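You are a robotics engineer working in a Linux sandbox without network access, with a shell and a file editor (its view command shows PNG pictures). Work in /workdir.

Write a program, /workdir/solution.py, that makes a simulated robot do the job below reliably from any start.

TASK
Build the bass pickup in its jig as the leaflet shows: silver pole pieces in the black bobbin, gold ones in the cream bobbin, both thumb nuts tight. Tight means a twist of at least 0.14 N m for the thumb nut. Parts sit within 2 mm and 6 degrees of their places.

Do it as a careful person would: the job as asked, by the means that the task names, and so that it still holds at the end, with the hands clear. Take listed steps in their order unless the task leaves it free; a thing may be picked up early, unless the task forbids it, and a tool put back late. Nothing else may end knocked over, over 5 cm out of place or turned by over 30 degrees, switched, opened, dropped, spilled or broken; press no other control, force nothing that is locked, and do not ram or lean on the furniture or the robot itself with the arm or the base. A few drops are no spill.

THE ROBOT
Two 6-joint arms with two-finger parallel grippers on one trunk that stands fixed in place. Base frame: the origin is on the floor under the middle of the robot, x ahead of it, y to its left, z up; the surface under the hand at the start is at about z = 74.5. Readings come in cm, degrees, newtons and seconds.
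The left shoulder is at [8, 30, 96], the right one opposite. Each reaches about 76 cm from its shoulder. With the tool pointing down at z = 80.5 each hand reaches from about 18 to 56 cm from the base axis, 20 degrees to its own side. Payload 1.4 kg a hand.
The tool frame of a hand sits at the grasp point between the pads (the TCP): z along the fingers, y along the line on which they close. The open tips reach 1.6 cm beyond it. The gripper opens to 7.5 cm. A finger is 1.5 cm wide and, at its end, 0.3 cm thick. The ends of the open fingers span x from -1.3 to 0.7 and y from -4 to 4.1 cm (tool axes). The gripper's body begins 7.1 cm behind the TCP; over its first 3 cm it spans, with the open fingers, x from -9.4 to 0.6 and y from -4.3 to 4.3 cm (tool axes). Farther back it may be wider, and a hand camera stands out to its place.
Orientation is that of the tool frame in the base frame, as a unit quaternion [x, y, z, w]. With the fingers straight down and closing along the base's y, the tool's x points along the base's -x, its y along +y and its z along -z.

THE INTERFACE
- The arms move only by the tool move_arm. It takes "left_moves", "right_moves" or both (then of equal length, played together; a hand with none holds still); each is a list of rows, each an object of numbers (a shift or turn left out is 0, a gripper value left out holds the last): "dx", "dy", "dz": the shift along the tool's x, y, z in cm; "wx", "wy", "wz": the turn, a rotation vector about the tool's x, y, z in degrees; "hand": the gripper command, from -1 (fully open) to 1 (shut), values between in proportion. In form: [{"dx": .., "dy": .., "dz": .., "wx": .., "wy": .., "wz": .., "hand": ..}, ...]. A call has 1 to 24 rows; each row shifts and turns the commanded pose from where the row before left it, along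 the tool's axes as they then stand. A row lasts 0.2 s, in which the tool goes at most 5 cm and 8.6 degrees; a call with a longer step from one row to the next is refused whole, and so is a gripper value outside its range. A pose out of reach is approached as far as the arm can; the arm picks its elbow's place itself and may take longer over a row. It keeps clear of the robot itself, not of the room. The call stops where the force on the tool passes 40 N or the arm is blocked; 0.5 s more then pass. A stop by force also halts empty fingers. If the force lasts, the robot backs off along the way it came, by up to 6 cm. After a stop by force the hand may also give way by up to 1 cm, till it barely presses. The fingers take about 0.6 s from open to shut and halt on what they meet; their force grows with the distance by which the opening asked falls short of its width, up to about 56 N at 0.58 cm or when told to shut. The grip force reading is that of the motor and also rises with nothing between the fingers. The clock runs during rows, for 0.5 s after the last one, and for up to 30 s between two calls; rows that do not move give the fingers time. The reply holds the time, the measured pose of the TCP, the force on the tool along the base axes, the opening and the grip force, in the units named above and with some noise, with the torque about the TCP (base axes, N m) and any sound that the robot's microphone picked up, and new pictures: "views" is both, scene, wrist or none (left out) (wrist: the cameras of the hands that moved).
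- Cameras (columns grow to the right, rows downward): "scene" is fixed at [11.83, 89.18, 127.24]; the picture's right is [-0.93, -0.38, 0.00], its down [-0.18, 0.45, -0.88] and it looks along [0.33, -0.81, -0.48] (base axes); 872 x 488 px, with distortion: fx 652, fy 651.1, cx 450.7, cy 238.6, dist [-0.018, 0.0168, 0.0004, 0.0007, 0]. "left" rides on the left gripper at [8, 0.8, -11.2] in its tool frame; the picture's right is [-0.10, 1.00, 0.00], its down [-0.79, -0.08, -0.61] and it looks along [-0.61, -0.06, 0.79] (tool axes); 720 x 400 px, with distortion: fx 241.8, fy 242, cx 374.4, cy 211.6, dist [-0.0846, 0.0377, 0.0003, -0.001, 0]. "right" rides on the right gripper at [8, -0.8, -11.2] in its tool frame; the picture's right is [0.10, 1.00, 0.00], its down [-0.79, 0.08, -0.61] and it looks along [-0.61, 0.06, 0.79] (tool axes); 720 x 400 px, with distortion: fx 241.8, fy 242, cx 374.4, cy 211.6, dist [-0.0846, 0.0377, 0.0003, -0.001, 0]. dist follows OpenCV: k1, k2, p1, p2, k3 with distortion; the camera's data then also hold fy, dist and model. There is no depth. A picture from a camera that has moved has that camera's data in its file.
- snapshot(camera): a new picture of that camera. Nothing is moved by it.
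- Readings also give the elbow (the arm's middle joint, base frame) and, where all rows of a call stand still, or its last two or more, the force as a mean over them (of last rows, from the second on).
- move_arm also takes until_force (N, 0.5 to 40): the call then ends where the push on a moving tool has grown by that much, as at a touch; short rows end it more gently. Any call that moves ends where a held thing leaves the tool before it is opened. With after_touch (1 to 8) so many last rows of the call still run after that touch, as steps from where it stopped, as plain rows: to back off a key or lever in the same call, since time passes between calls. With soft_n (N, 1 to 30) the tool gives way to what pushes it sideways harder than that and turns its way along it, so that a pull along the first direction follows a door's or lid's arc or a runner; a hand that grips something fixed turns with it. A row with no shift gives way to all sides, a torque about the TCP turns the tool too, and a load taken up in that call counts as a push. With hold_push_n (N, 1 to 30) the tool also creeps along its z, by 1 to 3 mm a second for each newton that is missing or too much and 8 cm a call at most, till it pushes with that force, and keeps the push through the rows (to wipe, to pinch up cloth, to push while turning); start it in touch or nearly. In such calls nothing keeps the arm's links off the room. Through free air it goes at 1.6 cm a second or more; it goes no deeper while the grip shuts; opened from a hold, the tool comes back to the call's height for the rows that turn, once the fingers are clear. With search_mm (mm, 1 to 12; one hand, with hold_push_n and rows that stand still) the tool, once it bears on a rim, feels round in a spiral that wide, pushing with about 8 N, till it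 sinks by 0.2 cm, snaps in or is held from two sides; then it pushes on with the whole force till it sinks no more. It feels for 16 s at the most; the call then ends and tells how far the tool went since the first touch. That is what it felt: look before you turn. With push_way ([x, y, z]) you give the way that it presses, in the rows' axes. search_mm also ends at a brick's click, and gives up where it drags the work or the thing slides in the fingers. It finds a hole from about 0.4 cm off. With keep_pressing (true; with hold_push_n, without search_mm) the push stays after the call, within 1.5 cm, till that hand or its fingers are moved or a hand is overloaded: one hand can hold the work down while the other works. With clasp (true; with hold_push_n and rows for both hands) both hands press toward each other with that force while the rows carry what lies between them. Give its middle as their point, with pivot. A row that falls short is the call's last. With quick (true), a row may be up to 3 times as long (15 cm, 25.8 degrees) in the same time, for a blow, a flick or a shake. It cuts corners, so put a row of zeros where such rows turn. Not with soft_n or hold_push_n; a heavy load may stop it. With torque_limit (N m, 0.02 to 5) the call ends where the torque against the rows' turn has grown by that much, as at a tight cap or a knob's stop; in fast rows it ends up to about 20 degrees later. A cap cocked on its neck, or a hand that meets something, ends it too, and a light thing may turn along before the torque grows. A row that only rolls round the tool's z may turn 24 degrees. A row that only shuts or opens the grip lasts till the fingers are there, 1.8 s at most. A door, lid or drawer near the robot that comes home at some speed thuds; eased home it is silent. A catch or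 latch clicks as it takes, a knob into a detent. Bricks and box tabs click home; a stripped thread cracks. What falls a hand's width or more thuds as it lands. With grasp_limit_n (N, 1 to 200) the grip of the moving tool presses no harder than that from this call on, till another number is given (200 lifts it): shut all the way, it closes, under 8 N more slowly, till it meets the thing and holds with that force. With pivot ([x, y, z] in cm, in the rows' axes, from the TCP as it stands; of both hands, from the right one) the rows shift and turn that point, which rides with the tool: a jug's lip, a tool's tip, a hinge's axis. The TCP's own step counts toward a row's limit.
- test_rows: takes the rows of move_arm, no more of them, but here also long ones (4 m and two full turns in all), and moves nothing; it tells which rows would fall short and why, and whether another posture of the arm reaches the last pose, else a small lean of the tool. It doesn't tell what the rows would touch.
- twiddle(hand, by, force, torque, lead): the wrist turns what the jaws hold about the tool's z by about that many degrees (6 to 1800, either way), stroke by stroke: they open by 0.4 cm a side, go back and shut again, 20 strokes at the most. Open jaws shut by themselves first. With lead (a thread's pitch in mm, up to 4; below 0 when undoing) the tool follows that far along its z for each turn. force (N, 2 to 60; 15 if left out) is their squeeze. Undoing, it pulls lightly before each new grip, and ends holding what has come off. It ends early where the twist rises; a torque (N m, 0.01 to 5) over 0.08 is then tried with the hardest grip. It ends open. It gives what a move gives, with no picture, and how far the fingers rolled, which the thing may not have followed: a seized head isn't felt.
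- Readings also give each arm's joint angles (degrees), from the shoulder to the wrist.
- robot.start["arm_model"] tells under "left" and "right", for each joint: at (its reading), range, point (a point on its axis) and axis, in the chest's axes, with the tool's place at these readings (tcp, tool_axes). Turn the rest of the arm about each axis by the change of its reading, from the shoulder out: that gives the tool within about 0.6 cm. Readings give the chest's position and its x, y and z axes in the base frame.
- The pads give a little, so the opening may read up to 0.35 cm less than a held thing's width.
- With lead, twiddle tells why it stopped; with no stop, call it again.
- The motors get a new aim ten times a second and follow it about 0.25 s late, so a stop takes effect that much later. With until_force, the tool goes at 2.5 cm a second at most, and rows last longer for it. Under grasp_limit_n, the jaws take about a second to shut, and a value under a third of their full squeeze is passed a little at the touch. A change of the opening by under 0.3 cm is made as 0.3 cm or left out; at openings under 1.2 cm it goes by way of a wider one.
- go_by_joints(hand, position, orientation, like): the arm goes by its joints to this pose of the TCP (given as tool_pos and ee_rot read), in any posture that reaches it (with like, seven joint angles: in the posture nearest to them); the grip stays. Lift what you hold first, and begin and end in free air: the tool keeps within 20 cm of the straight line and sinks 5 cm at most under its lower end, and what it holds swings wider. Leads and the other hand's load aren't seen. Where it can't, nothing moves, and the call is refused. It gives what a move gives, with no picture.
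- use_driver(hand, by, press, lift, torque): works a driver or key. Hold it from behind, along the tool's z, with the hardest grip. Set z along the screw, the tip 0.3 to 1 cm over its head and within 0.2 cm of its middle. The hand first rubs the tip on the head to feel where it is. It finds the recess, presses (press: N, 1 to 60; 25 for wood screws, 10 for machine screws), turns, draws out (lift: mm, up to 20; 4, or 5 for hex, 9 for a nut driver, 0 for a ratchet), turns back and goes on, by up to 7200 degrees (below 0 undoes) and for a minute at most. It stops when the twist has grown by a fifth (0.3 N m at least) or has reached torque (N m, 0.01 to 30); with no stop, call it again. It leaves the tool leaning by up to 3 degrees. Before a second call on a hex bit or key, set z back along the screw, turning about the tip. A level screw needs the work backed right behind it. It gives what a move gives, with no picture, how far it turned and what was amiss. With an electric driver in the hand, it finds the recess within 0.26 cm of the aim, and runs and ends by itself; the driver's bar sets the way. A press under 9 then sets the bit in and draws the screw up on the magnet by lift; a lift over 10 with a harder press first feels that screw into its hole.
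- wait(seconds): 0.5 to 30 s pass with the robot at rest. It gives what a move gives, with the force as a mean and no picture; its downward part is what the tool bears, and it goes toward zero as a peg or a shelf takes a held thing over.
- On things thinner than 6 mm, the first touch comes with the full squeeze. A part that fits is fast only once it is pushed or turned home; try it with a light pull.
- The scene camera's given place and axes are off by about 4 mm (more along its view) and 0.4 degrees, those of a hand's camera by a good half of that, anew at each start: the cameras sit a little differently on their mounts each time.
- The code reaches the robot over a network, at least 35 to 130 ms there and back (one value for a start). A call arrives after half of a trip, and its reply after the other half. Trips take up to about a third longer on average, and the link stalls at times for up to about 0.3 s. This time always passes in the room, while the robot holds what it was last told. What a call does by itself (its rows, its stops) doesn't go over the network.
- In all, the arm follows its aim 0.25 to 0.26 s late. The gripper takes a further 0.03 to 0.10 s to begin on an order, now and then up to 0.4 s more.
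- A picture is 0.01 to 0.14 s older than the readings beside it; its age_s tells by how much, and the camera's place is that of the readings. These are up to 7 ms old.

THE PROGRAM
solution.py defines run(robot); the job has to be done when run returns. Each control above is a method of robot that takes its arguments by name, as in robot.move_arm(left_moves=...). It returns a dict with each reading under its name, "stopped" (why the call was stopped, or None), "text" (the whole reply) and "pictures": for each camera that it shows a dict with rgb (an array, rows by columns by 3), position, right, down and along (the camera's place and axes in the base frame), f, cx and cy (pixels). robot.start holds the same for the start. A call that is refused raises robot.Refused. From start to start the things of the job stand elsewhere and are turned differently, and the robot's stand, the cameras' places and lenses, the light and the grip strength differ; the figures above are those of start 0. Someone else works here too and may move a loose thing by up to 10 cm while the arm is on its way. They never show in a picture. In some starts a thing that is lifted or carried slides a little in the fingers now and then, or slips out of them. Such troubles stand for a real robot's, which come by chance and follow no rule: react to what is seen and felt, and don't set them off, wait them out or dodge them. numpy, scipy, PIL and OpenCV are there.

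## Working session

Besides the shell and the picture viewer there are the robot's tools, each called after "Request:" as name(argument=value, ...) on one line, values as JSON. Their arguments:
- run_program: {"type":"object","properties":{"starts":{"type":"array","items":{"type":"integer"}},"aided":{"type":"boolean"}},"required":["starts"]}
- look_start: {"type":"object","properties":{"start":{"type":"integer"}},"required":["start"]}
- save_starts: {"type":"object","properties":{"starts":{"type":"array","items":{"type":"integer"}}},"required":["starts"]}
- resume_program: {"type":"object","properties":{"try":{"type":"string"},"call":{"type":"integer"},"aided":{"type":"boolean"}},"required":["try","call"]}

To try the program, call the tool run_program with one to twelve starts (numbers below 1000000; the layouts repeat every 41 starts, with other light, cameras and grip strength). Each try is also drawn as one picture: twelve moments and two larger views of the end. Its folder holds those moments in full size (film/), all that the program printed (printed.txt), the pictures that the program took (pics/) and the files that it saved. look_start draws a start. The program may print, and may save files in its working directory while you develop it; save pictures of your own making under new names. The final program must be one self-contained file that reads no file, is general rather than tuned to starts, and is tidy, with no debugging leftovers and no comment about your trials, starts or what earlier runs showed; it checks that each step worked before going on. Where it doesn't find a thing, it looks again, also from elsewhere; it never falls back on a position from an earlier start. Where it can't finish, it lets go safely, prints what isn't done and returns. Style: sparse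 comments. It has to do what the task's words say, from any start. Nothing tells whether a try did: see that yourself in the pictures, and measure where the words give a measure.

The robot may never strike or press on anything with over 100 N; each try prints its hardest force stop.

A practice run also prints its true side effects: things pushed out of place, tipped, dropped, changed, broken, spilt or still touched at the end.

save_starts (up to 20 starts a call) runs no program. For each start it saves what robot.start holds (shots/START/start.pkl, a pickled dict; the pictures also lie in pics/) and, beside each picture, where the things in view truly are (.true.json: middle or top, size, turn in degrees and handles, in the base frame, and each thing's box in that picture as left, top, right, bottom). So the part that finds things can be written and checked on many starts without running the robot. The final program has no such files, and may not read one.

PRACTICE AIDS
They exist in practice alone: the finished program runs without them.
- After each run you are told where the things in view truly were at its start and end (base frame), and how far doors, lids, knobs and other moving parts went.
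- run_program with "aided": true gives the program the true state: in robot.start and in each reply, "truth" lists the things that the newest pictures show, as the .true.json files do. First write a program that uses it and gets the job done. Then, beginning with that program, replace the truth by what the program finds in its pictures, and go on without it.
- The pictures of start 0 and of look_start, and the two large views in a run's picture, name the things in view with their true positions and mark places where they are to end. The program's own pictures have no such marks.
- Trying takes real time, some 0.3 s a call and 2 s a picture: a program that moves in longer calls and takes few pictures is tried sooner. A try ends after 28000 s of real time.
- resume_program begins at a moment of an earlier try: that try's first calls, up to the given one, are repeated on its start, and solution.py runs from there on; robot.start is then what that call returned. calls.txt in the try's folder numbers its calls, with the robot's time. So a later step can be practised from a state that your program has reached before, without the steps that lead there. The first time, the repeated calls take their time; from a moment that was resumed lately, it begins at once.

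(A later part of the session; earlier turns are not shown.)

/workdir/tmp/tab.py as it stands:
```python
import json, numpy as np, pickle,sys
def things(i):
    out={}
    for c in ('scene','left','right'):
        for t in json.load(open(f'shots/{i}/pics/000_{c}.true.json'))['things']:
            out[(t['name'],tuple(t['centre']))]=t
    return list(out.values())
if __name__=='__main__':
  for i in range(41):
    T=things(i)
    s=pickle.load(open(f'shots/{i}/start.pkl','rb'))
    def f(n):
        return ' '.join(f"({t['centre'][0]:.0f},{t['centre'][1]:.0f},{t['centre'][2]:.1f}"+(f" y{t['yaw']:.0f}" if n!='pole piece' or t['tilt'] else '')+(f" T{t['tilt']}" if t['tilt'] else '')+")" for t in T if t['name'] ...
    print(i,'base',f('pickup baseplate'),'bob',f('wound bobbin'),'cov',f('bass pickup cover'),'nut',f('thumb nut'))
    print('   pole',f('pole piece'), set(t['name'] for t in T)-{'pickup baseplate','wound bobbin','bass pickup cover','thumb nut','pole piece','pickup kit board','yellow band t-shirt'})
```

```bash
cd /workdir; python3 -c "
import pickle, numpy as np,sys
sys.path.insert(0,'tmp')
from tab import things
for i in list(range(0,44,3))+[41,43]:
    s=pickle.load(open(f'shots/{i}/start.pkl','rb'))
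    p=s['pictures']
    b=[t for t in things(i) if t['name']=='pickup kit board']
    print(i,s['chest position'],s['arm_model']['left']['point'][0],s['left_tool_pos'],s['right_tool_pos'],p['scene']['position'],p['scene']['f'],p['left']['f'],p['left']['cx'],p['left']['cy'],p['left']['rgb'].shape,b[0]['centre'] if b else '')
for i in (0,41,1,42):
    print(i,[(t['name'][:6],t['centre'],t.get('yaw')) for t in things(i)][:6])
print([t for t in things(1) if 'leaf' in t['name']])
"; python3 - <<'E'
import cv2, numpy as np
ims=[cv2.imread(f'/workdir/shots/{i}/pics/000_scene.png') for i in (29,25,23,33,19,36)]
cv2.imwrite('/workdir/tmp/c.png',np.vstack([np.hstack(ims[i:i+2]) for i in (0,2,4)]))
E
```

```text
0 [-0.02, -0.01, 96.01] [6.0, 30.0, -4.09] [31.13, 29.61, 98.71] [30.39, -38.19, 98.56] [ 11.83  89.18 127.24] 652.0 241.8 374.4 211.6 (400, 720, 3) [49.5, 10.0, 76.1]
3 [-0.02, 0.01, 96.0] [6.0, 30.0, -4.09] [30.67, 30.37, 100.87] [26.54, -40.75, 100.84] [ 89.72  52.12 126.37] 643.1 241.8 374.4 211.6 (400, 720, 3) [49.1, -35.0, 76.1]
6 [-0.0, -0.0, 96.0] [6.0, 30.0, -4.09] [29.95, 14.66, 98.73] [27.2, -45.56, 98.49] [ 12.58  79.6  117.77] 597.7 241.8 374.4 211.6 (400, 720, 3) [59.5, 0.0, 76.1]
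9 [-0.02, 0.01, 95.99] [6.0, 30.0, -4.09] [26.69, 29.27, 103.09] [27.14, -2.05, 98.73] [ 12.63 -72.48 113.04] 628.4 241.8 374.4 211.6 (400, 720, 3) [49.5, 10.0, 76.1]
12 [0.01, -0.0, 96.01] [6.0, 30.0, -4.09] [28.52, 27.18, 98.63] [27.24, -2.37, 98.82] [ 11.06  86.03 114.93] 626.6 241.8 374.4 211.6 (400, 720, 3) [49.5, 10.0, 76.1]
15 [-0.01, 0.02, 95.99] [6.0, 30.0, -4.09] [29.61, 15.26, 98.72] [31.05, -12.01, 98.77] [  2.28  73.46 113.52] 623.9 241.8 374.4 211.6 (400, 720, 3) [59.5, 0.0, 76.1]
18 [-0.01, -0.01, 95.99] [6.0, 30.0, -4.09] [31.46, 10.63, 98.8] [30.87, -13.13, 98.73] [ 11.91  72.45 118.79] 597.8 241.8 374.4 211.6 (400, 720, 3) [59.5, -5.0, 76.1]
21 [0.01, -0.01, 96.0] [6.0, 30.0, -4.09] [30.31, 14.91, 98.76] [26.17, -47.06, 98.56] [  6.13  75.42 118.23] 628.6 241.8 374.4 211.6 (400, 720, 3) [54.5, 0.0, 76.1]
24 [-0.02, 0.02, 96.0] [6.0, 30.0, -4.09] [31.19, 12.67, 98.71] [26.92, -45.17, 98.51] [  5.    71.59 128.92] 614.4 241.8 374.4 211.6 (400, 720, 3) [59.5, 5.0, 76.1]
27 [-0.0, -0.01, 96.01] [6.0, 30.0, -4.09] [29.39, 16.1, 98.65] [30.8, -13.22, 98.73] [  4.33 -72.12 107.84] 652.0 241.8 374.4 211.6 (400, 720, 3) [54.5, 0.0, 76.1]
30 [-0.0, 0.01, 96.01] [6.0, 30.0, -4.09] [30.57, 38.79, 98.73] [39.83, -29.73, 88.45] [ -7.38  84.47 118.2 ] 596.6 241.8 374.4 211.6 (400, 720, 3) 
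33 [0.01, 0.0, 96.01] [6.0, 30.0, -4.09] [23.9, 47.86, 103.17] [31.64, -11.07, 98.69] [ 12.42 -76.59 110.86] 618.5 241.8 374.4 211.6 (400, 720, 3) [59.5, 0.0, 76.1]
36 [0.01, -0.0, 96.01] [6.0, 30.0, -4.09] [28.19, -2.56, 98.85] [28.69, -31.16, 98.63] [ 43.03  62.17 108.91] 652.0 241.8 374.4 211.6 (400, 720, 3) [52.7, -31.5, 76.1]
39 [0.02, -0.02, 96.0] [6.0, 30.0, -4.09] [27.18, 4.59, 98.76] [32.04, -22.99, 103.09] [ 19.99 -83.33 109.04] 623.5 241.8 374.4 211.6 (400, 720, 3) [49.5, -5.0, 76.1]
42 [0.01, 0.01, 96.01] [6.0, 30.0, -4.09] [27.16, -1.01, 98.89] [27.41, -31.73, 103.24] [ 74.47  54.09 105.56] 652.0 241.8 374.4 211.6 (400, 720, 3) [49.1, -35.0, 76.1]
41 [-0.01, -0.01, 96.0] [6.0, 30.0, -4.09] [28.23, 27.79, 98.63] [30.53, -37.86, 98.53] [ 14.77  91.1  124.21] 652.0 241.8 374.4 211.6 (400, 720, 3) [49.5, 10.0, 76.1]
43 [0.0, 0.01, 96.0] [6.0, 30.0, -4.09] [30.89, 13.83, 98.71] [30.22, -14.27, 102.49] [ -3.01 -63.67 117.34] 614.2 241.8 374.4 211.6 (400, 720, 3) [54.5, 0.0, 76.1]
0 [('wound ', [38.6, 30.0, 76.0], 79.0), ('pole p', [47.1, 21.5, 76.5], -180.0), ('pole p', [35.7, -21.8, 75.6], 71.0), ('pole p', [48.8, 47.9, 75.6], 6.0), ('pole p', [37.8, 20.1, 76.5], 158.0), ('wound ', [57.3, 14.7, 76.0], 99.0)]
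41 [('wound ', [38.6, 30.0, 76.0], 79.0), ('pole p', [47.1, 21.5, 76.5], -180.0), ('pole p', [35.7, -21.8, 75.6], 71.0), ('pole p', [48.8, 47.9, 75.6], 6.0), ('pole p', [37.8, 20.1, 76.5], 158.0), ('wound ', [57.3, 14.7, 76.0], 99.0)]
1 [('wound ', [59.9, -2.1, 75.6], 50.0), ('pole p', [59.0, -28.6, 76.5], -74.0), ('pole p', [32.2, -31.1, 75.0], -140.0), ('pole p', [69.9, -6.4, 75.6], 68.0), ('pole p', [59.5, -11.2, 76.5], -99.0), ('wound ', [57.5, -40.0, 76.0], 93.0)]
42 [('wound ', [59.9, -2.1, 75.6], 50.0), ('pole p', [59.0, -28.6, 76.5], -74.0), ('pole p', [32.2, -31.1, 75.0], -140.0), ('pole p', [69.9, -6.4, 75.6], 68.0), ('pole p', [59.5, -11.2, 76.5], -99.0), ('wound ', [57.5, -40.0, 76.0], 93.0)]
[{'name': 'pickup leaflet', 'centre': [69.3, -55.1, 87.8], 'size': [42.0, 19.3, 26.5], 'yaw': -135.0, 'tilt': 0, 'foot_top_z': [74.5, 101.0], 'box': [-116, 154, 350, 483]}]
```

View /workdir/tmp/c.png

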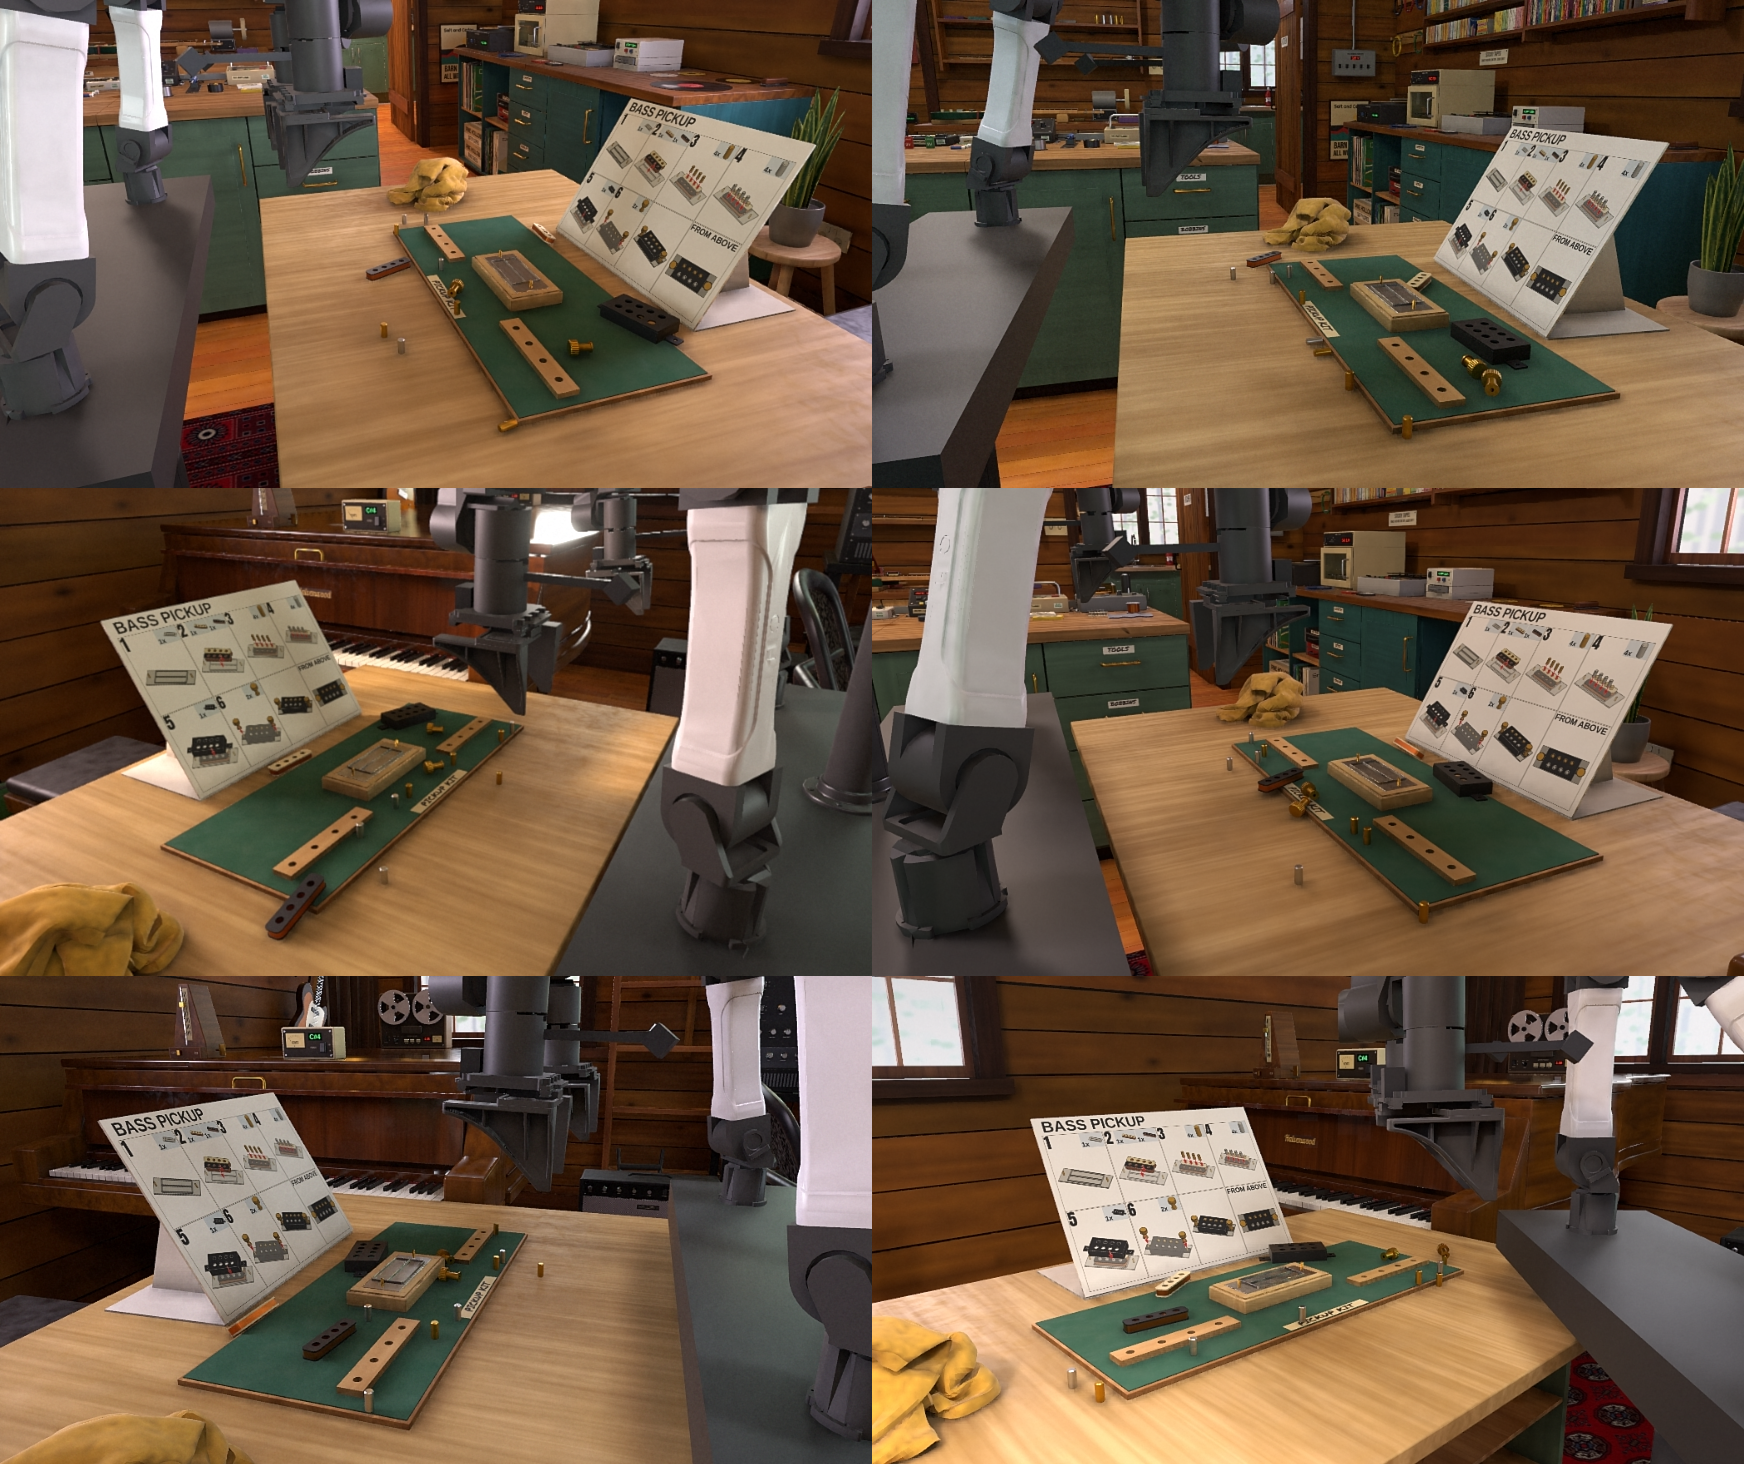

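Request:
look_start(start=30)

```text
time_s: 0.0
left_tool_pos: [30.57, 38.79, 98.73]
left_ee_rot: [0.007, 1.0, 0.007, 0.004]
left_ft_force: [0.0, -0.2, 0.2]
left_wrist_torque: [0.01, -0.02, 0.01]
left_grip_width: 7.49
left_grip_force: 0.0
left_joint angles: [-16.4, 5.9, 0.0, 96.6, 76.8, 90.6, -17.2]
left_elbow: [10.5, 31.3, 122.31]
right_tool_pos: [39.83, -29.73, 88.45]
right_ee_rot: [-0.006, 1.0, 0.004, 0.005]
right_ft_force: [-0.6, -0.2, -0.1]
right_wrist_torque: [0.01, -0.04, 0.01]
right_grip_width: 7.49
right_grip_force: 0.0
right_joint angles: [0.3, 26.5, 0.0, 93.6, 59.3, 89.6, -0.3]
right_elbow: [19.8, -29.91, 119.6]
chest position: [-0.0, 0.01, 96.01]
chest axes: [[1.0, 0.0, 0.0], [0.0, 1.0, 0.0], [0.0, 0.0, 1.0]]
pictures: runs/004_start30/pics/000_scene.png, runs/004_start30/pics/000_right.png, runs/004_start30/pics/000_left.png
```

```bash
cd /workdir; python3 - <<'E'
import pickle, numpy as np
np.set_printoptions(precision=3,suppress=True)
from scipy.spatial.transform import Rotation as R
for i in (0,5,30):
  s=pickle.load(open(f'shots/{i}/start.pkl','rb'))
  for h in ('left','right'):
    m=s['arm_model'][h]
    P=np.array(m['point']);A=np.array(m['axis']);at=np.array(m['at'])
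    tcp=np.array(m['tcp']);T=np.array(m['tool_axes']).T
    target=np.array([0,0,0,90,90,90,0.])
    for j in range(7):
        if j==2: continue
        r=R.from_rotvec(A[j]/np.linalg.norm(A[j])*np.radians(target[j]-at[j]))
        P[j+1:]=r.apply(P[j+1:]-P[j])+P[j] if j<6 else P[j+1:]; 
        if j<6: A[j+1:]=r.apply(A[j+1:])
        tcp=r.apply(tcp-P[j])+P[j]; T=r.as_matrix()@T
    print(i,h,at); print(np.hstack([P,A])); print(tcp); print(T)
E
python3 -c "
import pickle
for i in range(44):
    s=pickle.load(open(f'/workdir/shots/{i}/start.pkl','rb'))
    print(i,s['left_tool_pos'],s['left_ee_rot'],s['right_tool_pos'],s['right_ee_rot']) if min(s['left_tool_pos'][2],s['right_tool_pos'][2])<97 or abs(s['left_ee_rot'][1])<.99 or abs(s['right_ee_rot'][1])<.99 else 0
"
```

```text
0 left [ 0.39  4.7   0.   98.04 76.92 89.41  0.44]
[[ 6.    30.    -4.09   0.     0.    -1.   ]
 [ 8.    29.994 -0.    -0.     1.     0.   ]
 [ 8.    29.994 -0.     0.     0.     0.   ]
 [ 7.997 29.998 26.399 -0.     1.    -0.   ]
 [32.497 30.    32.399 -0.     1.    -0.   ]
 [36.454 30.007 25.006  1.     0.     0.   ]
 [32.503 30.007 21.469 -0.     0.     1.   ]]
[28.106 29.996  8.374]
[[-1. -0.  0.]
 [-0.  1. -0.]
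 [-0. -0. -1.]]
0 right [-15.21   6.76   0.    96.35  77.78  91.12 -15.11]
[[  6.    -30.     -4.09    0.      0.      1.   ]
 [  7.999 -29.995  -0.      0.      1.      0.   ]
 [  7.999 -29.995  -0.      0.      0.      0.   ]
 [  8.001 -30.     26.404   0.      1.      0.   ]
 [ 32.504 -30.002  32.398   0.      1.      0.   ]
 [ 36.452 -29.996  24.998  -1.      0.      0.   ]
 [ 32.505 -29.999  21.466  -0.     -0.     -1.   ]]
[ 28.098 -30.004   8.373]
[[-1.  0. -0.]
 [ 0.  1. -0.]
 [ 0. -0. -1.]]
5 left [28.57 11.26  0.   89.44 77.04 89.82 27.83]
[[ 6.    30.    -4.09   0.     0.    -1.   ]
 [ 8.005 29.999 -0.     0.     1.     0.   ]
 [ 8.005 29.999 -0.     0.     0.     0.   ]
 [ 8.001 29.991 26.397  0.     1.    -0.   ]
 [32.497 29.996 32.4    0.     1.    -0.   ]
 [36.455 29.997 24.998  1.    -0.    -0.   ]
 [32.505 29.996 21.461  0.     0.     1.   ]]
[28.098 30.002  8.368]
[[-1.  0. -0.]
 [ 0.  1. -0.]
 [ 0. -0. -1.]]
5 right [-34.21   4.2    0.    88.27  86.85  90.75 -33.83]
[[  6.    -30.     -4.09    0.      0.      1.   ]
 [  8.002 -29.993   0.      0.      1.      0.   ]
 [  8.002 -29.993   0.      0.      0.      0.   ]
 [  8.005 -29.995  26.401   0.      1.      0.   ]
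 [ 32.501 -30.     32.402   0.      1.      0.   ]
 [ 36.452 -30.     24.995  -1.      0.      0.   ]
 [ 32.5   -30.     21.471  -0.     -0.     -1.   ]]
[ 28.098 -30.002   8.37 ]
[[-1.  0. -0.]
 [ 0.  1. -0.]
 [ 0. -0. -1.]]
30 left [-16.41   5.95   0.    96.59  76.76  90.61 -17.25]
[[ 6.    30.    -4.09   0.     0.    -1.   ]
 [ 8.    29.995  0.    -0.     1.     0.   ]
 [ 8.    29.995  0.     0.     0.     0.   ]
 [ 7.997 30.003 26.402 -0.     1.    -0.   ]
 [32.494 29.999 32.404 -0.     1.    -0.   ]
 [36.451 30.006 25.005  1.     0.     0.   ]
 [32.498 30.004 21.473 -0.    -0.     1.   ]]
[28.104 30.     8.369]
[[-1. -0.  0.]
 [-0.  1.  0.]
 [-0. -0. -1.]]
30 right [ 0.32 26.5   0.   93.6  59.35 89.63 -0.34]
[[  6.    -30.     -4.09    0.      0.      1.   ]
 [  8.    -30.001   0.     -0.      1.      0.   ]
 [  8.    -30.001   0.      0.      0.      0.   ]
 [  7.999 -29.997  26.404  -0.      1.     -0.   ]
 [ 32.497 -30.002  32.398  -0.      1.     -0.   ]
 [ 36.456 -30.005  24.999  -1.     -0.     -0.   ]
 [ 32.502 -30.006  21.467   0.      0.     -1.   ]]
[ 28.106 -30.      8.369]
[[-1.  0.  0.]
 [ 0.  1.  0.]
 [-0. -0. -1.]]
30 [30.57, 38.79, 98.73] [0.007, 1.0, 0.007, 0.004] [39.83, -29.73, 88.45] [-0.006, 1.0, 0.004, 0.005]
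```

```bash
mkdir -p /workdir/src /workdir/exp; cd /workdir; cat > src/kin.py <<'E'
import math
import numpy as np
from scipy.spatial.transform import Rotation

SIDE = {"left": 1.0, "right": -1.0}
UPPER, FORE, FORE_BEND = 26.4, math.hypot(24.5, 6.0), math.degrees(math.atan2(6.0, 24.5))
DOWN = np.diag([-1.0, 1.0, -1.0])


def rot(v):
    return Rotation.from_rotvec(np.radians(v)).as_matrix()


def rotvec(R):
    return np.degrees(Rotation.from_matrix(R).as_rotvec())


def frame(R=None, p=(0, 0, 0)):
    T = np.eye(4)
    if R is not None:
        T[:3, :3] = R
    T[:3, 3] = p
    return T


def inv(T):
    return frame(T[:3, :3].T, -T[:3, :3].T @ T[:3, 3])


def tool(yaw=0.0, lean=0.0, side=0.0):
    """Tool axes: fingers down, leaned forward about y, sideways about x, then turned about the vertical."""
    return rot([0, 0, yaw]) @ rot([side, 0, 0]) @ rot([0, -lean, 0]) @ DOWN


def joints(hand, T):
    """Joint angles (yaw, shoulder, elbow, pitch, wag, roll) and the stretch of the arm."""
    R, p = T[..., :3, :3], T[..., :3, 3]
    z = R[..., 2]
    w = p - 4.4 * R[..., 0] - 16.63 * z - [6.0, 30.0 * SIDE[hand], 96.0]
    a = np.arctan2(w[..., 1], w[..., 0])
    out = np.stack([np.cos(a), np.sin(a), 0 * a], -1)
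    lat = np.stack([-np.sin(a), np.cos(a), 0 * a], -1)
    pitch = np.arctan2((z * out).sum(-1), -z[..., 2])
    wag = np.arcsin(np.clip((z * lat).sum(-1), -1, 1))
    r = np.hypot(w[..., 0], w[..., 1]) - 2.0 - 7.4 * np.sin(pitch)
    h = w[..., 2] + 7.4 * np.cos(pitch)
    d = np.hypot(r, h)
    dc = np.clip(d, 2.0, UPPER + FORE - 1e-6)
    bend = np.degrees(np.arccos((dc ** 2 - UPPER ** 2 - FORE ** 2) / (2 * UPPER * FORE)))
    shoulder = np.degrees(np.arctan2(r, h) - np.arccos((dc ** 2 + UPPER ** 2 - FORE ** 2) / (2 * UPPER * dc)))
    elbow = bend + FORE_BEND
    wrist = 180.0 - shoulder - elbow - np.degrees(pitch)
    fwd = out * np.cos(pitch)[..., None] + np.sin(pitch)[..., None] * [0, 0, 1.0]
    roll = np.arctan2(-(R[..., 1] * fwd).sum(-1), -(R[..., 0] * fwd).sum(-1))
    return np.stack([np.degrees(a), shoulder, elbow, wrist, np.degrees(wag), np.degrees(roll)], -1), d
E
python3 - <<'E'
import sys; sys.path.insert(0,'/workdir/src')
from kin import *
import pickle
np.set_printoptions(precision=2,suppress=True,linewidth=200)
for i in (0,5,30):
  s=pickle.load(open(f'/workdir/shots/{i}/start.pkl','rb'))
  for h in SIDE:
    T=frame(Rotation.from_quat(s[h+'_ee_rot']).as_matrix(),s[h+'_tool_pos'])
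    print(h,*joints(h,T),s[h+'_joint angles'])
# min lean for reach
for p in [(49.5,4.2,81),(54.5,5.8,81),(54.5,.8,81),(59.5,5.8,81),(59.5,.8,81),(64.5,5.8,81),(64.5,.8,81),(71,4,76),(75,8,75.3),(79,13,76)]:
    out=[]
    for yaw in range(-150,151,20):
        best=None
        for lean in sorted(range(-70,71,2),key=abs):
            q,d=joints('left',frame(tool(yaw,lean),p))
            if d<51.3 and abs(q[5])<116 and abs(q[3])<86: best=lean;break
        out.append(best)
    print(p,out)
E
cat > solution.py <<'E'
import sys, os, time, pickle
def run(robot):
    print(os.getcwd(), os.path.exists('/workdir/src/kin.py'), os.cpu_count())
    def show(tag, r):
        print(tag, r['time_s'], r['left_tool_pos'], r['left_ee_rot'], r['left_ft_force'], r['left_wrist_torque'], r['left_joint angles'], r['stopped'])
    show('start', robot.start)
    t=time.time()
    r = robot.move_arm(left_moves=[{'dx': -4, 'dz':3}]*4); show('out', r)
    print(r['text']); print(r.keys())
    r = robot.wait(seconds=1); show('wait', r)
    r = robot.move_arm(left_moves=[{}]); show('zero', r)
    r = robot.move_arm(left_moves=[{}]); show('zero', r)
    for ax in ('dx','dy','dz'):
        for s in (.1,.1,.1,.1,.1,.1,-.1,-.1,-.1,-.1,-.1,-.1,-.1,-.1):
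            r = robot.move_arm(left_moves=[{ax: s}]); show(f'{ax} {s}', r)
    print('real', time.time()-t)
    t=time.time()
    r=robot.snapshot(camera='left'); print(r.keys(), r['text']); print('real', time.time()-t)
    t=time.time()
    r=robot.snapshot(camera='scene'); print('real', time.time()-t)
    t=time.time()
    r=robot.wait(seconds=20); print('real', time.time()-t); show('wait', r)
E
```

```text
left [-0.44  4.71 98.02 76.92 -0.57  0.44] 38.2931719144655 [0.4, 4.7, 0.0, 98.0, 76.9, 89.4, 0.4]
right [-15.3    6.71  96.42  77.76  -1.08  15.18] 38.773286472749284 [-15.2, 6.8, 0.0, 96.3, 77.8, 91.1, -15.1]
left [-28.63  11.37  89.31  77.16  -0.14  27.83] 40.810131343037966 [28.6, 11.3, 0.0, 89.4, 77.0, 89.8, 27.8]
right [-34.24   4.15  88.35  86.83  -0.79  33.9 ] 41.07470500927028 [-34.2, 4.2, 0.0, 88.3, 86.9, 90.8, -33.8]
left [ 16.42   5.99  96.55  76.79   0.64 -17.22] 38.73436356441313 [-16.4, 5.9, 0.0, 96.6, 76.8, 90.6, -17.2]
right [ 0.28 26.52 93.59 59.32  0.46  0.4 ] 39.601876853930996 [0.3, 26.5, 0.0, 93.6, 59.3, 89.6, -0.3]
(49.5, 4.2, 81) [0, 0, 0, 4, 6, 6, 8, 6, 6, 2, 0, 0, -2, None, None, None]
(54.5, 5.8, 81) [-16, -14, None, 20, 18, 16, 16, 16, 16, 18, 34, None, 0, None, None, None]
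(54.5, 0.8, 81) [-12, None, None, 32, 24, 22, 22, 22, 24, 32, None, None, -12, None, None, None]
(59.5, 5.8, 81) [None, None, None, 54, 32, 28, 26, 26, 30, 38, None, None, -42, None, None, None]
(59.5, 0.8, 81) [-40, None, None, 58, 38, 32, 32, 32, 36, 52, None, None, -48, None, None, None]
(64.5, 5.8, 81) [None, None, None, None, 50, 40, 38, 38, 42, 56, None, None, None, None, None, None]
(64.5, 0.8, 81) [None, None, None, None, 54, 44, 42, 44, 50, None, None, None, None, None, None, None]
(71, 4, 76) [None, None, None, None, None, 62, 56, 56, 64, None, None, None, None, None, None, None]
(75, 8, 75.3) [None, None, None, None, None, None, 66, 64, None, None, None, None, None, None, None, None]
(79, 13, 76) [None, None, None, None, None, None, None, None, None, None, None, None, None, None, None, None]
```

Request:
run_program(starts=[0])

```text
start 0: the program ran to its end; ended at 59 s after 49 calls; force stops 0; side effects: none; picture: runs/005_start0/film.png
truly, at the start (base frame, cm): wound bobbin middle [38.6, 30.0, 76.0], turned 79.0 degrees; pole piece middle [47.1, 21.5, 76.5], turned -180.0 degrees; pole piece middle [35.7, -21.8, 75.6], turned 71.0 degrees; pole piece middle [48.8, 47.9, 75.6], turned 6.0 degrees; pole piece middle [37.8, 20.1, 76.5], turned 158.0 degrees; wound bobbin middle [57.3, 14.7, 76.0], turned 99.0 degrees; pole piece middle [28.6, -11.8, 75.6], turned -88.0 degrees; pole piece middle [30.2, 2.8, 75.6], turned -21.0 degrees; pole piece middle [42.8, 3.8, 76.5], turned 109.0 degrees; pole piece middle [29.2, 14.9, 75.6], turned -11.0 degrees; bass pickup cover middle [60.7, -8.7, 76.4], turned -115.0 degrees; thumb nut middle [48.6, -15.4, 76.4], turned -23.0 degrees; thumb nut middle [46.4, -0.1, 76.5], turned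 63.0 degrees; pickup baseplate middle [49.5, 10.0, 78.2], turned -90.0 degrees; pickup kit board middle [49.5, 10.0, 76.1], turned -90.0 degrees; yellow band t-shirt middle [51.2, 60.8, 78.0], its own corners (two of the hem, then the upper outer ends) [[55.4, 63.4, 74.6], [51.5, 59.7, 74.6], [39.9, 63.5, 74.6], [48.2, 64.4, 74.6]], the middle of its top edge [48.1, 62.9, 80.3], 16% lying open
truly, at the end (base frame, cm): wound bobbin middle [38.6, 30.0, 76.0], turned 79.0 degrees; pole piece middle [47.1, 21.5, 76.5], turned -180.0 degrees; pole piece middle [35.7, -21.8, 75.6], turned 71.0 degrees; pole piece middle [48.8, 47.9, 75.6], turned 6.0 degrees; pole piece middle [37.8, 20.1, 76.5], turned 158.0 degrees; wound bobbin middle [57.3, 14.7, 76.0], turned 99.0 degrees; pole piece middle [28.6, -11.8, 75.6], turned -88.0 degrees; pole piece middle [30.2, 2.8, 75.6], turned -21.0 degrees; pole piece middle [42.8, 3.8, 76.5], turned 109.0 degrees; pole piece middle [29.2, 14.9, 75.6], turned -11.0 degrees; bass pickup cover middle [60.7, -8.7, 76.4], turned -115.0 degrees; thumb nut middle [48.6, -15.4, 76.4], turned -23.0 degrees; thumb nut middle [46.4, -0.1, 76.5], turned 63.0 degrees; pickup baseplate middle [49.5, 10.0, 78.2], turned -90.0 degrees; pickup kit board middle [49.5, 10.0, 76.1], turned -90.0 degrees; yellow band t-shirt middle [51.2, 60.8, 78.0], its own corners (two of the hem, then the upper outer ends) [[55.4, 63.4, 74.6], [51.5, 59.7, 74.6], [39.9, 63.5, 74.6], [48.2, 64.4, 74.6]], the middle of its top edge [48.1, 62.9, 80.3], 16% lying open
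.4, 0.0, 67.6, 66.9, 89.4, 0.2] None
dy -0.1 27.0 [47.45, 29.6, 87.14] [0.001, 1.0, -0.005, 0.01] [-3.8, 0.8, -0.6] [0.01, 0.0, -0.03] [0.3, 44.4, 0.0, 67.6, 66.9, 89.4, 0.2] None
dz 0.1 27.9 [47.46, 29.54, 87.14] [0.001, 1.0, -0.005, 0.01] [-3.0, 0.8, -1.0] [0.01, -0.05, -0.02] [0.4, 44.4, 0.0, 67.6, 66.9, 89.4, 0.3] None
dz 0.1 28.7 [47.47, 29.55, 87.14] [0.001, 1.0, -0.005, 0.01] [-2.1, 0.4, -0.2] [0.0, -0.02, -0.03] [0.4, 44.4, 0.0, 67.6, 66.9, 89.4, 0.3] None
dz 0.1 29.4 [47.49, 29.48, 87.11] [0.001, 1.0, -0.005, 0.01] [-4.3, 0.7, -0.5] [0.0, -0.02, -0.06] [0.4, 44.4, 0.0, 67.6, 66.9, 89.4, 0.4] None
dz 0.1 30.2 [47.5, 29.49, 87.12] [0.001, 1.0, -0.005, 0.01] [-0.3, 1.1, 1.0] [-0.02, 0.04, -0.04] [0.4, 44.4, 0.0, 67.6, 66.8, 89.4, 0.3] None
dz 0.1 31.1 [47.52, 29.49, 87.1] [0.001, 1.0, -0.005, 0.01] [-0.8, 0.4, 0.3] [0.04, 0.06, -0.02] [0.4, 44.4, 0.0, 67.6, 66.8, 89.4, 0.3] None
dz 0.1 31.8 [47.55, 29.49, 87.01] [0.001, 1.0, -0.005, 0.01] [-0.4, 1.0, 0.7] [0.01, 0.06, -0.02] [0.4, 44.5, 0.0, 67.7, 66.6, 89.4, 0.3] None
dz -0.1 32.6 [47.55, 29.49, 87.02] [0.001, 1.0, -0.005, 0.01] [-1.0, -0.1, 1.0] [0.04, 0.03, -0.05] [0.4, 44.5, 0.0, 67.6, 66.7, 89.4, 0.3] None
dz -0.1 33.4 [47.55, 29.49, 87.02] [0.001, 1.0, -0.005, 0.01] [-0.7, 0.3, 0.1] [-0.02, 0.01, -0.02] [0.4, 44.5, 0.0, 67.6, 66.7, 89.4, 0.3] None
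dz -0.1 34.2 [47.54, 29.49, 87.03] [0.001, 1.0, -0.005, 0.01] [-2.9, 1.0, 0.2] [0.03, 0.01, -0.04] [0.4, 44.5, 0.0, 67.6, 66.7, 89.4, 0.3] None
dz -0.1 35.0 [47.53, 29.49, 87.04] [0.001, 1.0, -0.005, 0.01] [-3.1, -0.2, -0.8] [0.02, -0.06, -0.05] [0.4, 44.5, 0.0, 67.6, 66.7, 89.4, 0.3] None
dz -0.1 35.8 [47.51, 29.49, 87.04] [0.001, 1.0, -0.005, 0.01] [-3.2, 0.2, -0.3] [0.02, -0.04, -0.03] [0.4, 44.5, 0.0, 67.6, 66.8, 89.4, 0.3] None
dz -0.1 36.6 [47.47, 29.48, 87.04] [0.001, 1.0, -0.005, 0.009] [-3.2, -0.1, 0.4] [0.01, -0.01, -0.04] [0.4, 44.5, 0.0, 67.6, 66.9, 89.4, 0.3] None
dz -0.1 37.4 [47.48, 29.48, 87.03] [0.001, 1.0, -0.005, 0.009] [-3.6, 0.9, 0.6] [0.02, -0.05, -0.01] [0.4, 44.5, 0.0, 67.6, 66.9, 89.4, 0.3] None
dz -0.1 38.2 [47.4, 29.5, 87.08] [0.001, 1.0, -0.005, 0.007] [-5.2, 0.1, -0.8] [0.0, -0.03, -0.01] [0.4, 44.5, 0.0, 67.5, 67.1, 89.4, 0.3] None
real 30.011852025985718
dict_keys(['stopped', 'text', 'taken', 'pictures']) taken
real 1.003260850906372
real 0.7328062057495117
real 11.968005418777466
wait 59.0 [47.41, 29.5, 87.09] [0.001, 1.0, -0.005, 0.007] [-4.3, 0.5, -0.4] [0.02, -0.04, 0.02] [0.4, 44.5, 0.0, 67.5, 67.1, 89.4, 0.3] None
```

```bash
cd /workdir; ls runs/005_start0 runs/005_start0/*/ ; head -5 runs/005_start0/calls.txt; head -70 runs/005_start0/printed.txt | cut -c1-190
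```

```text
runs/005_start0:
calls.txt
film
film.png
pics
printed.txt
solution.py

runs/005_start0/film/:
00_0s.png
01_5s.png
02_11s.png
03_16s.png
04_22s.png
05_27s.png
06_27s.png
07_33s.png
08_38s.png
09_38s.png
10_59s.png
11_59s.png

runs/005_start0/pics/:
000_left.json
000_left.png
000_right.json
000_right.png
000_scene.json
000_scene.png
054_left.json
054_left.png
055_scene.json
055_scene.png
1 1.4 s move_arm
2 3.0 s wait
3 3.8 s move_arm
4 4.6 s move_arm
5 5.4 s move_arm
/workdir/runs/005_start0 True 2
start 0.0 [31.13, 29.61, 98.71] [0.0, 1.0, -0.005, 0.003] [-0.2, 1.0, -0.1] [0.05, 0.01, 0.0] [0.4, 4.7, 0.0, 98.0, 76.9, 89.4, 0.4] None
out 1.4 [46.69, 29.55, 87.05] [-0.001, 1.0, -0.005, 0.001] [-9.3, 0.1, -1.0] [0.01, 0.0, -0.02] [0.3, 43.5, 0.0, 69.4, 67.0, 89.4, 0.4] None
time_s: 1.4
left_tool_pos: [46.69, 29.55, 87.05]
left_ee_rot: [-0.001, 1.0, -0.005, 0.001]
left_ft_force: [-9.3, 0.1, -1.0]
left_wrist_torque: [0.01, 0.0, -0.02]
left_grip_width: 7.49
left_grip_force: 0.0
left_joint angles: [0.3, 43.5, 0.0, 69.4, 67.0, 89.4, 0.4]
left_elbow: [26.2, 29.92, 115.09]
right_tool_pos: [30.4, -38.18, 98.56]
right_ee_rot: [0.001, 1.0, -0.008, -0.01]
right_ft_force: [0.1, -0.7, 0.1]
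right_wrist_torque: [0.0, 0.02, -0.01]
right_grip_width: 7.49
right_grip_force: 0.2
right_joint angles: [-15.2, 6.8, 0.0, 96.4, 77.8, 91.1, -15.1]
right_elbow: [10.9, -31.3, 122.18]
left joints allow a turn about the tool's z of: [120.0, -120.0]
chest position: [-0.02, -0.01, 96.01]
chest axes: [[1.0, 0.0, 0.0], [0.0, 1.0, 0.0], [0.0, 0.0, 1.0]]
dict_keys(['stopped', 'text', 'time_s', 'left_tool_pos', 'left_ee_rot', 'left_ft_force', 'left_wrist_torque', 'left_grip_width', 'left_grip_force', 'left_joint angles', 'left_elbow', 'right_
wait 3.0 [46.78, 29.6, 87.08] [-0.001, 1.0, -0.005, 0.002] [-4.2, 0.3, 0.2] [0.01, 0.03, 0.01] [0.3, 43.5, 0.0, 69.4, 66.9, 89.4, 0.4] None
zero 3.8 [46.78, 29.6, 87.08] [-0.001, 1.0, -0.005, 0.002] [-4.6, -0.5, -0.9] [0.01, 0.02, 0.0] [0.3, 43.5, 0.0, 69.4, 66.9, 89.4, 0.4] None
zero 4.6 [46.78, 29.6, 87.08] [-0.001, 1.0, -0.005, 0.002] [-4.8, 0.5, -1.1] [0.02, 0.03, 0.02] [0.3, 43.5, 0.0, 69.4, 66.9, 89.4, 0.4] None
dx 0.1 5.4 [46.78, 29.6, 87.08] [-0.001, 1.0, -0.005, 0.002] [-5.5, -0.1, -0.2] [0.02, 0.05, -0.02] [0.3, 43.5, 0.0, 69.4, 66.9, 89.4, 0.4] None
dx 0.1 6.2 [46.78, 29.6, 87.08] [-0.001, 1.0, -0.005, 0.002] [-3.3, 0.6, 1.1] [-0.02, 0.01, 0.01] [0.3, 43.5, 0.0, 69.4, 66.9, 89.4, 0.4] None
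dx 0.1 6.9 [46.8, 29.59, 87.08] [-0.001, 1.0, -0.005, 0.003] [0.5, -0.6, 0.3] [0.0, 0.07, 0.02] [0.3, 43.5, 0.0, 69.4, 66.8, 89.4, 0.4] None
dx 0.1 7.7 [46.8, 29.6, 87.03] [-0.001, 1.0, -0.005, 0.003] [1.5, -1.0, 0.2] [-0.01, 0.02, 0.04] [0.3, 43.4, 0.0, 69.6, 66.6, 89.4, 0.4] None
dx 0.1 8.5 [46.65, 29.57, 86.94] [-0.001, 1.0, -0.005, 0.001] [3.1, 0.1, 0.5] [-0.01, 0.06, 0.02] [0.3, 43.4, 0.0, 69.9, 66.5, 89.4, 0.4] None
dx 0.1 9.3 [46.47, 29.59, 86.7] [-0.001, 1.0, -0.005, -0.002] [3.0, 0.4, 0.4] [0.0, 0.07, -0.01] [0.3, 43.4, 0.0, 70.6, 66.3, 89.4, 0.4] None
dx -0.1 10.1 [46.46, 29.59, 86.7] [-0.001, 1.0, -0.005, -0.003] [0.9, 0.4, -0.4] [0.0, 0.04, -0.02] [0.3, 43.4, 0.0, 70.5, 66.3, 89.4, 0.4] None
dx -0.1 10.9 [46.47, 29.57, 86.7] [-0.001, 1.0, -0.005, -0.003] [-2.7, 0.4, -0.2] [-0.01, 0.01, -0.02] [0.3, 43.5, 0.0, 70.5, 66.3, 89.4, 0.4] None
dx -0.1 11.7 [46.65, 29.58, 86.8] [-0.001, 1.0, -0.005, 0.001] [-5.6, 0.3, -0.4] [0.02, -0.01, 0.01] [0.3, 43.5, 0.0, 70.1, 66.4, 89.4, 0.4] None
dx -0.1 12.5 [46.91, 29.57, 87.02] [-0.001, 1.0, -0.005, 0.005] [-4.5, -1.0, -0.4] [0.0, -0.03, 0.01] [0.3, 43.5, 0.0, 69.5, 66.4, 89.4, 0.4] None
dx -0.1 13.3 [47.01, 29.58, 87.07] [-0.001, 1.0, -0.005, 0.006] [-5.0, 0.4, -0.8] [0.04, 0.01, 0.02] [0.3, 43.5, 0.0, 69.3, 66.4, 89.4, 0.4] None
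dx -0.1 14.1 [47.17, 29.57, 87.13] [-0.001, 1.0, -0.005, 0.008] [-6.4, -0.2, -1.9] [-0.03, -0.02, -0.01] [0.3, 43.7, 0.0, 68.8, 66.5, 89.4, 0.4] None
dx -0.1 14.8 [47.34, 29.54, 87.18] [-0.001, 1.0, -0.005, 0.009] [-5.1, -0.4, -1.5] [-0.01, -0.03, -0.03] [0.3, 44.0, 0.0, 68.1, 66.8, 89.4, 0.4] None
dx -0.1 15.7 [47.42, 29.52, 87.13] [0.0, 1.0, -0.005, 0.01] [-5.8, 0.2, -1.4] [-0.02, -0.05, -0.03] [0.4, 44.2, 0.0, 67.9, 66.8, 89.4, 0.4] None
dy 0.1 16.4 [47.45, 29.63, 87.24] [-0.001, 1.0, -0.005, 0.01] [-5.5, 0.5, -0.6] [0.01, -0.04, 0.01] [0.2, 44.2, 0.0, 67.7, 66.9, 89.4, 0.4] None
dy 0.1 17.2 [47.44, 29.73, 87.21] [-0.002, 1.0, -0.005, 0.01] [-8.5, -0.8, -0.5] [0.01, -0.06, 0.05] [0.1, 44.2, 0.0, 67.7, 66.9, 89.4, 0.3] None
dy 0.1 18.0 [47.46, 29.68, 87.22] [-0.002, 1.0, -0.005, 0.01] [-4.4, 0.4, -0.7] [0.01, -0.07, 0.0] [0.2, 44.2, 0.0, 67.8, 66.9, 89.4, 0.4] None
dy 0.1 18.8 [47.47, 29.75, 87.19] [-0.002, 1.0, -0.005, 0.01] [-4.3, -0.5, -0.1] [-0.03, 0.01, 0.05] [0.1, 44.3, 0.0, 67.7, 66.8, 89.4, 0.3] None
dy 0.1 19.6 [47.46, 29.83, 87.19] [-0.002, 1.0, -0.005, 0.01] [-3.5, -0.7, -0.2] [-0.01, -0.02, 0.03] [0.0, 44.2, 0.0, 67.7, 66.9, 89.4, 0.2] None
dy 0.1 20.4 [47.45, 29.93, 87.21] [-0.002, 1.0, -0.005, 0.01] [-4.5, -0.4, 0.2] [0.04, -0.05, 0.02] [-0.2, 44.2, 0.0, 67.7, 66.9, 89.4, 0.1] None
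dy -0.1 21.2 [47.46, 29.93, 87.19] [-0.002, 1.0, -0.005, 0.01] [0.0, -0.3, -0.7] [0.01, -0.05, 0.04] [-0.2, 44.4, 0.0, 67.6, 67.0, 89.4, 0.1] None
dy -0.1 22.0 [47.48, 29.89, 87.17] [-0.002, 1.0, -0.005, 0.01] [-3.6, -0.7, 0.2] [0.04, -0.03, 0.03] [-0.1, 44.4, 0.0, 67.6, 66.9, 89.4, 0.1] None
dy -0.1 22.8 [47.46, 29.85, 87.15] [-0.001, 1.0, -0.005, 0.01] [-4.5, -0.1, -0.1] [0.03, -0.04, 0.01] [0.0, 44.4, 0.0, 67.6, 66.9, 89.4, 0.1] None
dy -0.1 23.6 [47.51, 29.74, 87.15] [0.0, 1.0, -0.005, 0.01] [-2.0, -0.6, 0.5] [-0.03, -0.04, 0.0] [0.1, 44.4, 0.0, 67.6, 66.9, 89.4, 0.1] None
dy -0.1 24.6 [47.5, 29.7, 87.14] [0.0, 1.0, -0.005, 0.01] [-4.1, -0.8, 0.4] [-0.01, -0.04, -0.04] [0.2, 44.4, 0.0, 67.6, 66.9, 89.4, 0.2] None
dy -0.1 25.3 [47.49, 29.7, 87.15] [0.0, 1.0, -0.005, 0.01] [-3.6, 1.0, -1.6] [0.0, -0.05, 0.03] [0.2, 44.4, 0.0, 67.6, 66.9, 89.4, 0.2] None
dy -0.1 26.1 [47.45, 29.65, 87.14] [0.0, 1.0, -0.005, 0.01] [-4.5, 0.1, -0.9] [0.0, -0.02, -0.02] [0.2, 44.4, 0.0, 67.6, 66.9, 89.4, 0.2] None
dy -0.1 27.0 [47.45, 29.6, 87.14] [0.001, 1.0, -0.005, 0.01] [-3.8, 0.8, -0.6] [0.01, 0.0, -0.03] [0.3, 44.4, 0.0, 67.6, 66.9, 89.4, 0.2] None
dz 0.1 27.9 [47.46, 29.54, 87.14] [0.001, 1.0, -0.005, 0.01] [-3.0, 0.8, -1.0] [0.01, -0.05, -0.02] [0.4, 44.4, 0.0, 67.6, 66.9, 89.4, 0.3] None
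dz 0.1 28.7 [47.47, 29.55, 87.14] [0.001, 1.0, -0.005, 0.01] [-2.1, 0.4, -0.2] [0.0, -0.02, -0.03] [0.4, 44.4, 0.0, 67.6, 66.9, 89.4, 0.3] None
dz 0.1 29.4 [47.49, 29.48, 87.11] [0.001, 1.0, -0.005, 0.01] [-4.3, 0.7, -0.5] [0.0, -0.02, -0.06] [0.4, 44.4, 0.0, 67.6, 66.9, 89.4, 0.4] None
dz 0.1 30.2 [47.5, 29.49, 87.12] [0.001, 1.0, -0.005, 0.01] [-0.3, 1.1, 1.0] [-0.02, 0.04, -0.04] [0.4, 44.4, 0.0, 67.6, 66.8, 89.4, 0.3] None
dz 0.1 31.1 [47.52, 29.49, 87.1] [0.001, 1.0, -0.005, 0.01] [-0.8, 0.4, 0.3] [0.04, 0.06, -0.02] [0.4, 44.4, 0.0, 67.6, 66.8, 89.4, 0.3] None
dz 0.1 31.8 [47.55, 29.49, 87.01] [0.001, 1.0, -0.005, 0.01] [-0.4, 1.0, 0.7] [0.01, 0.06, -0.02] [0.4, 44.5, 0.0, 67.7, 66.6, 89.4, 0.3] None
dz -0.1 32.6 [47.55, 29.49, 87.02] [0.001, 1.0, -0.005, 0.01] [-1.0, -0.1, 1.0] [0.04, 0.03, -0.05] [0.4, 44.5, 0.0, 67.6, 66.7, 89.4, 0.3] None
dz -0.1 33.4 [47.55, 29.49, 87.02] [0.001, 1.0, -0.005, 0.01] [-0.7, 0.3, 0.1] [-0.02, 0.01, -0.02] [0.4, 44.5, 0.0, 67.6, 66.7, 89.4, 0.3] None
dz -0.1 34.2 [47.54, 29.49, 87.03] [0.001, 1.0, -0.005, 0.01] [-2.9, 1.0, 0.2] [0.03, 0.01, -0.04] [0.4, 44.5, 0.0, 67.6, 66.7, 89.4, 0.3] None
dz -0.1 35.0 [47.53, 29.49, 87.04] [0.001, 1.0, -0.005, 0.01] [-3.1, -0.2, -0.8] [0.02, -0.06, -0.05] [0.4, 44.5, 0.0, 67.6, 66.7, 89.4, 0.3] None
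dz -0.1 35.8 [47.51, 29.49, 87.04] [0.001, 1.0, -0.005, 0.01] [-3.2, 0.2, -0.3] [0.02, -0.04, -0.03] [0.4, 44.5, 0.0, 67.6, 66.8, 89.4, 0.3] None
dz -0.1 36.6 [47.47, 29.48, 87.04] [0.001, 1.0, -0.005, 0.009] [-3.2, -0.1, 0.4] [0.01, -0.01, -0.04] [0.4, 44.5, 0.0, 67.6, 66.9, 89.4, 0.3] None
dz -0.1 37.4 [47.48, 29.48, 87.03] [0.001, 1.0, -0.005, 0.009] [-3.6, 0.9, 0.6] [0.02, -0.05, -0.01] [0.4, 44.5, 0.0, 67.6, 66.9, 89.4, 0.3] None
dz -0.1 38.2 [47.4, 29.5, 87.08] [0.001, 1.0, -0.005, 0.007] [-5.2, 0.1, -0.8] [0.0, -0.03, -0.01] [0.4, 44.5, 0.0, 67.5, 67.1, 89.4, 0.3] None
real 30.011852025985718
```

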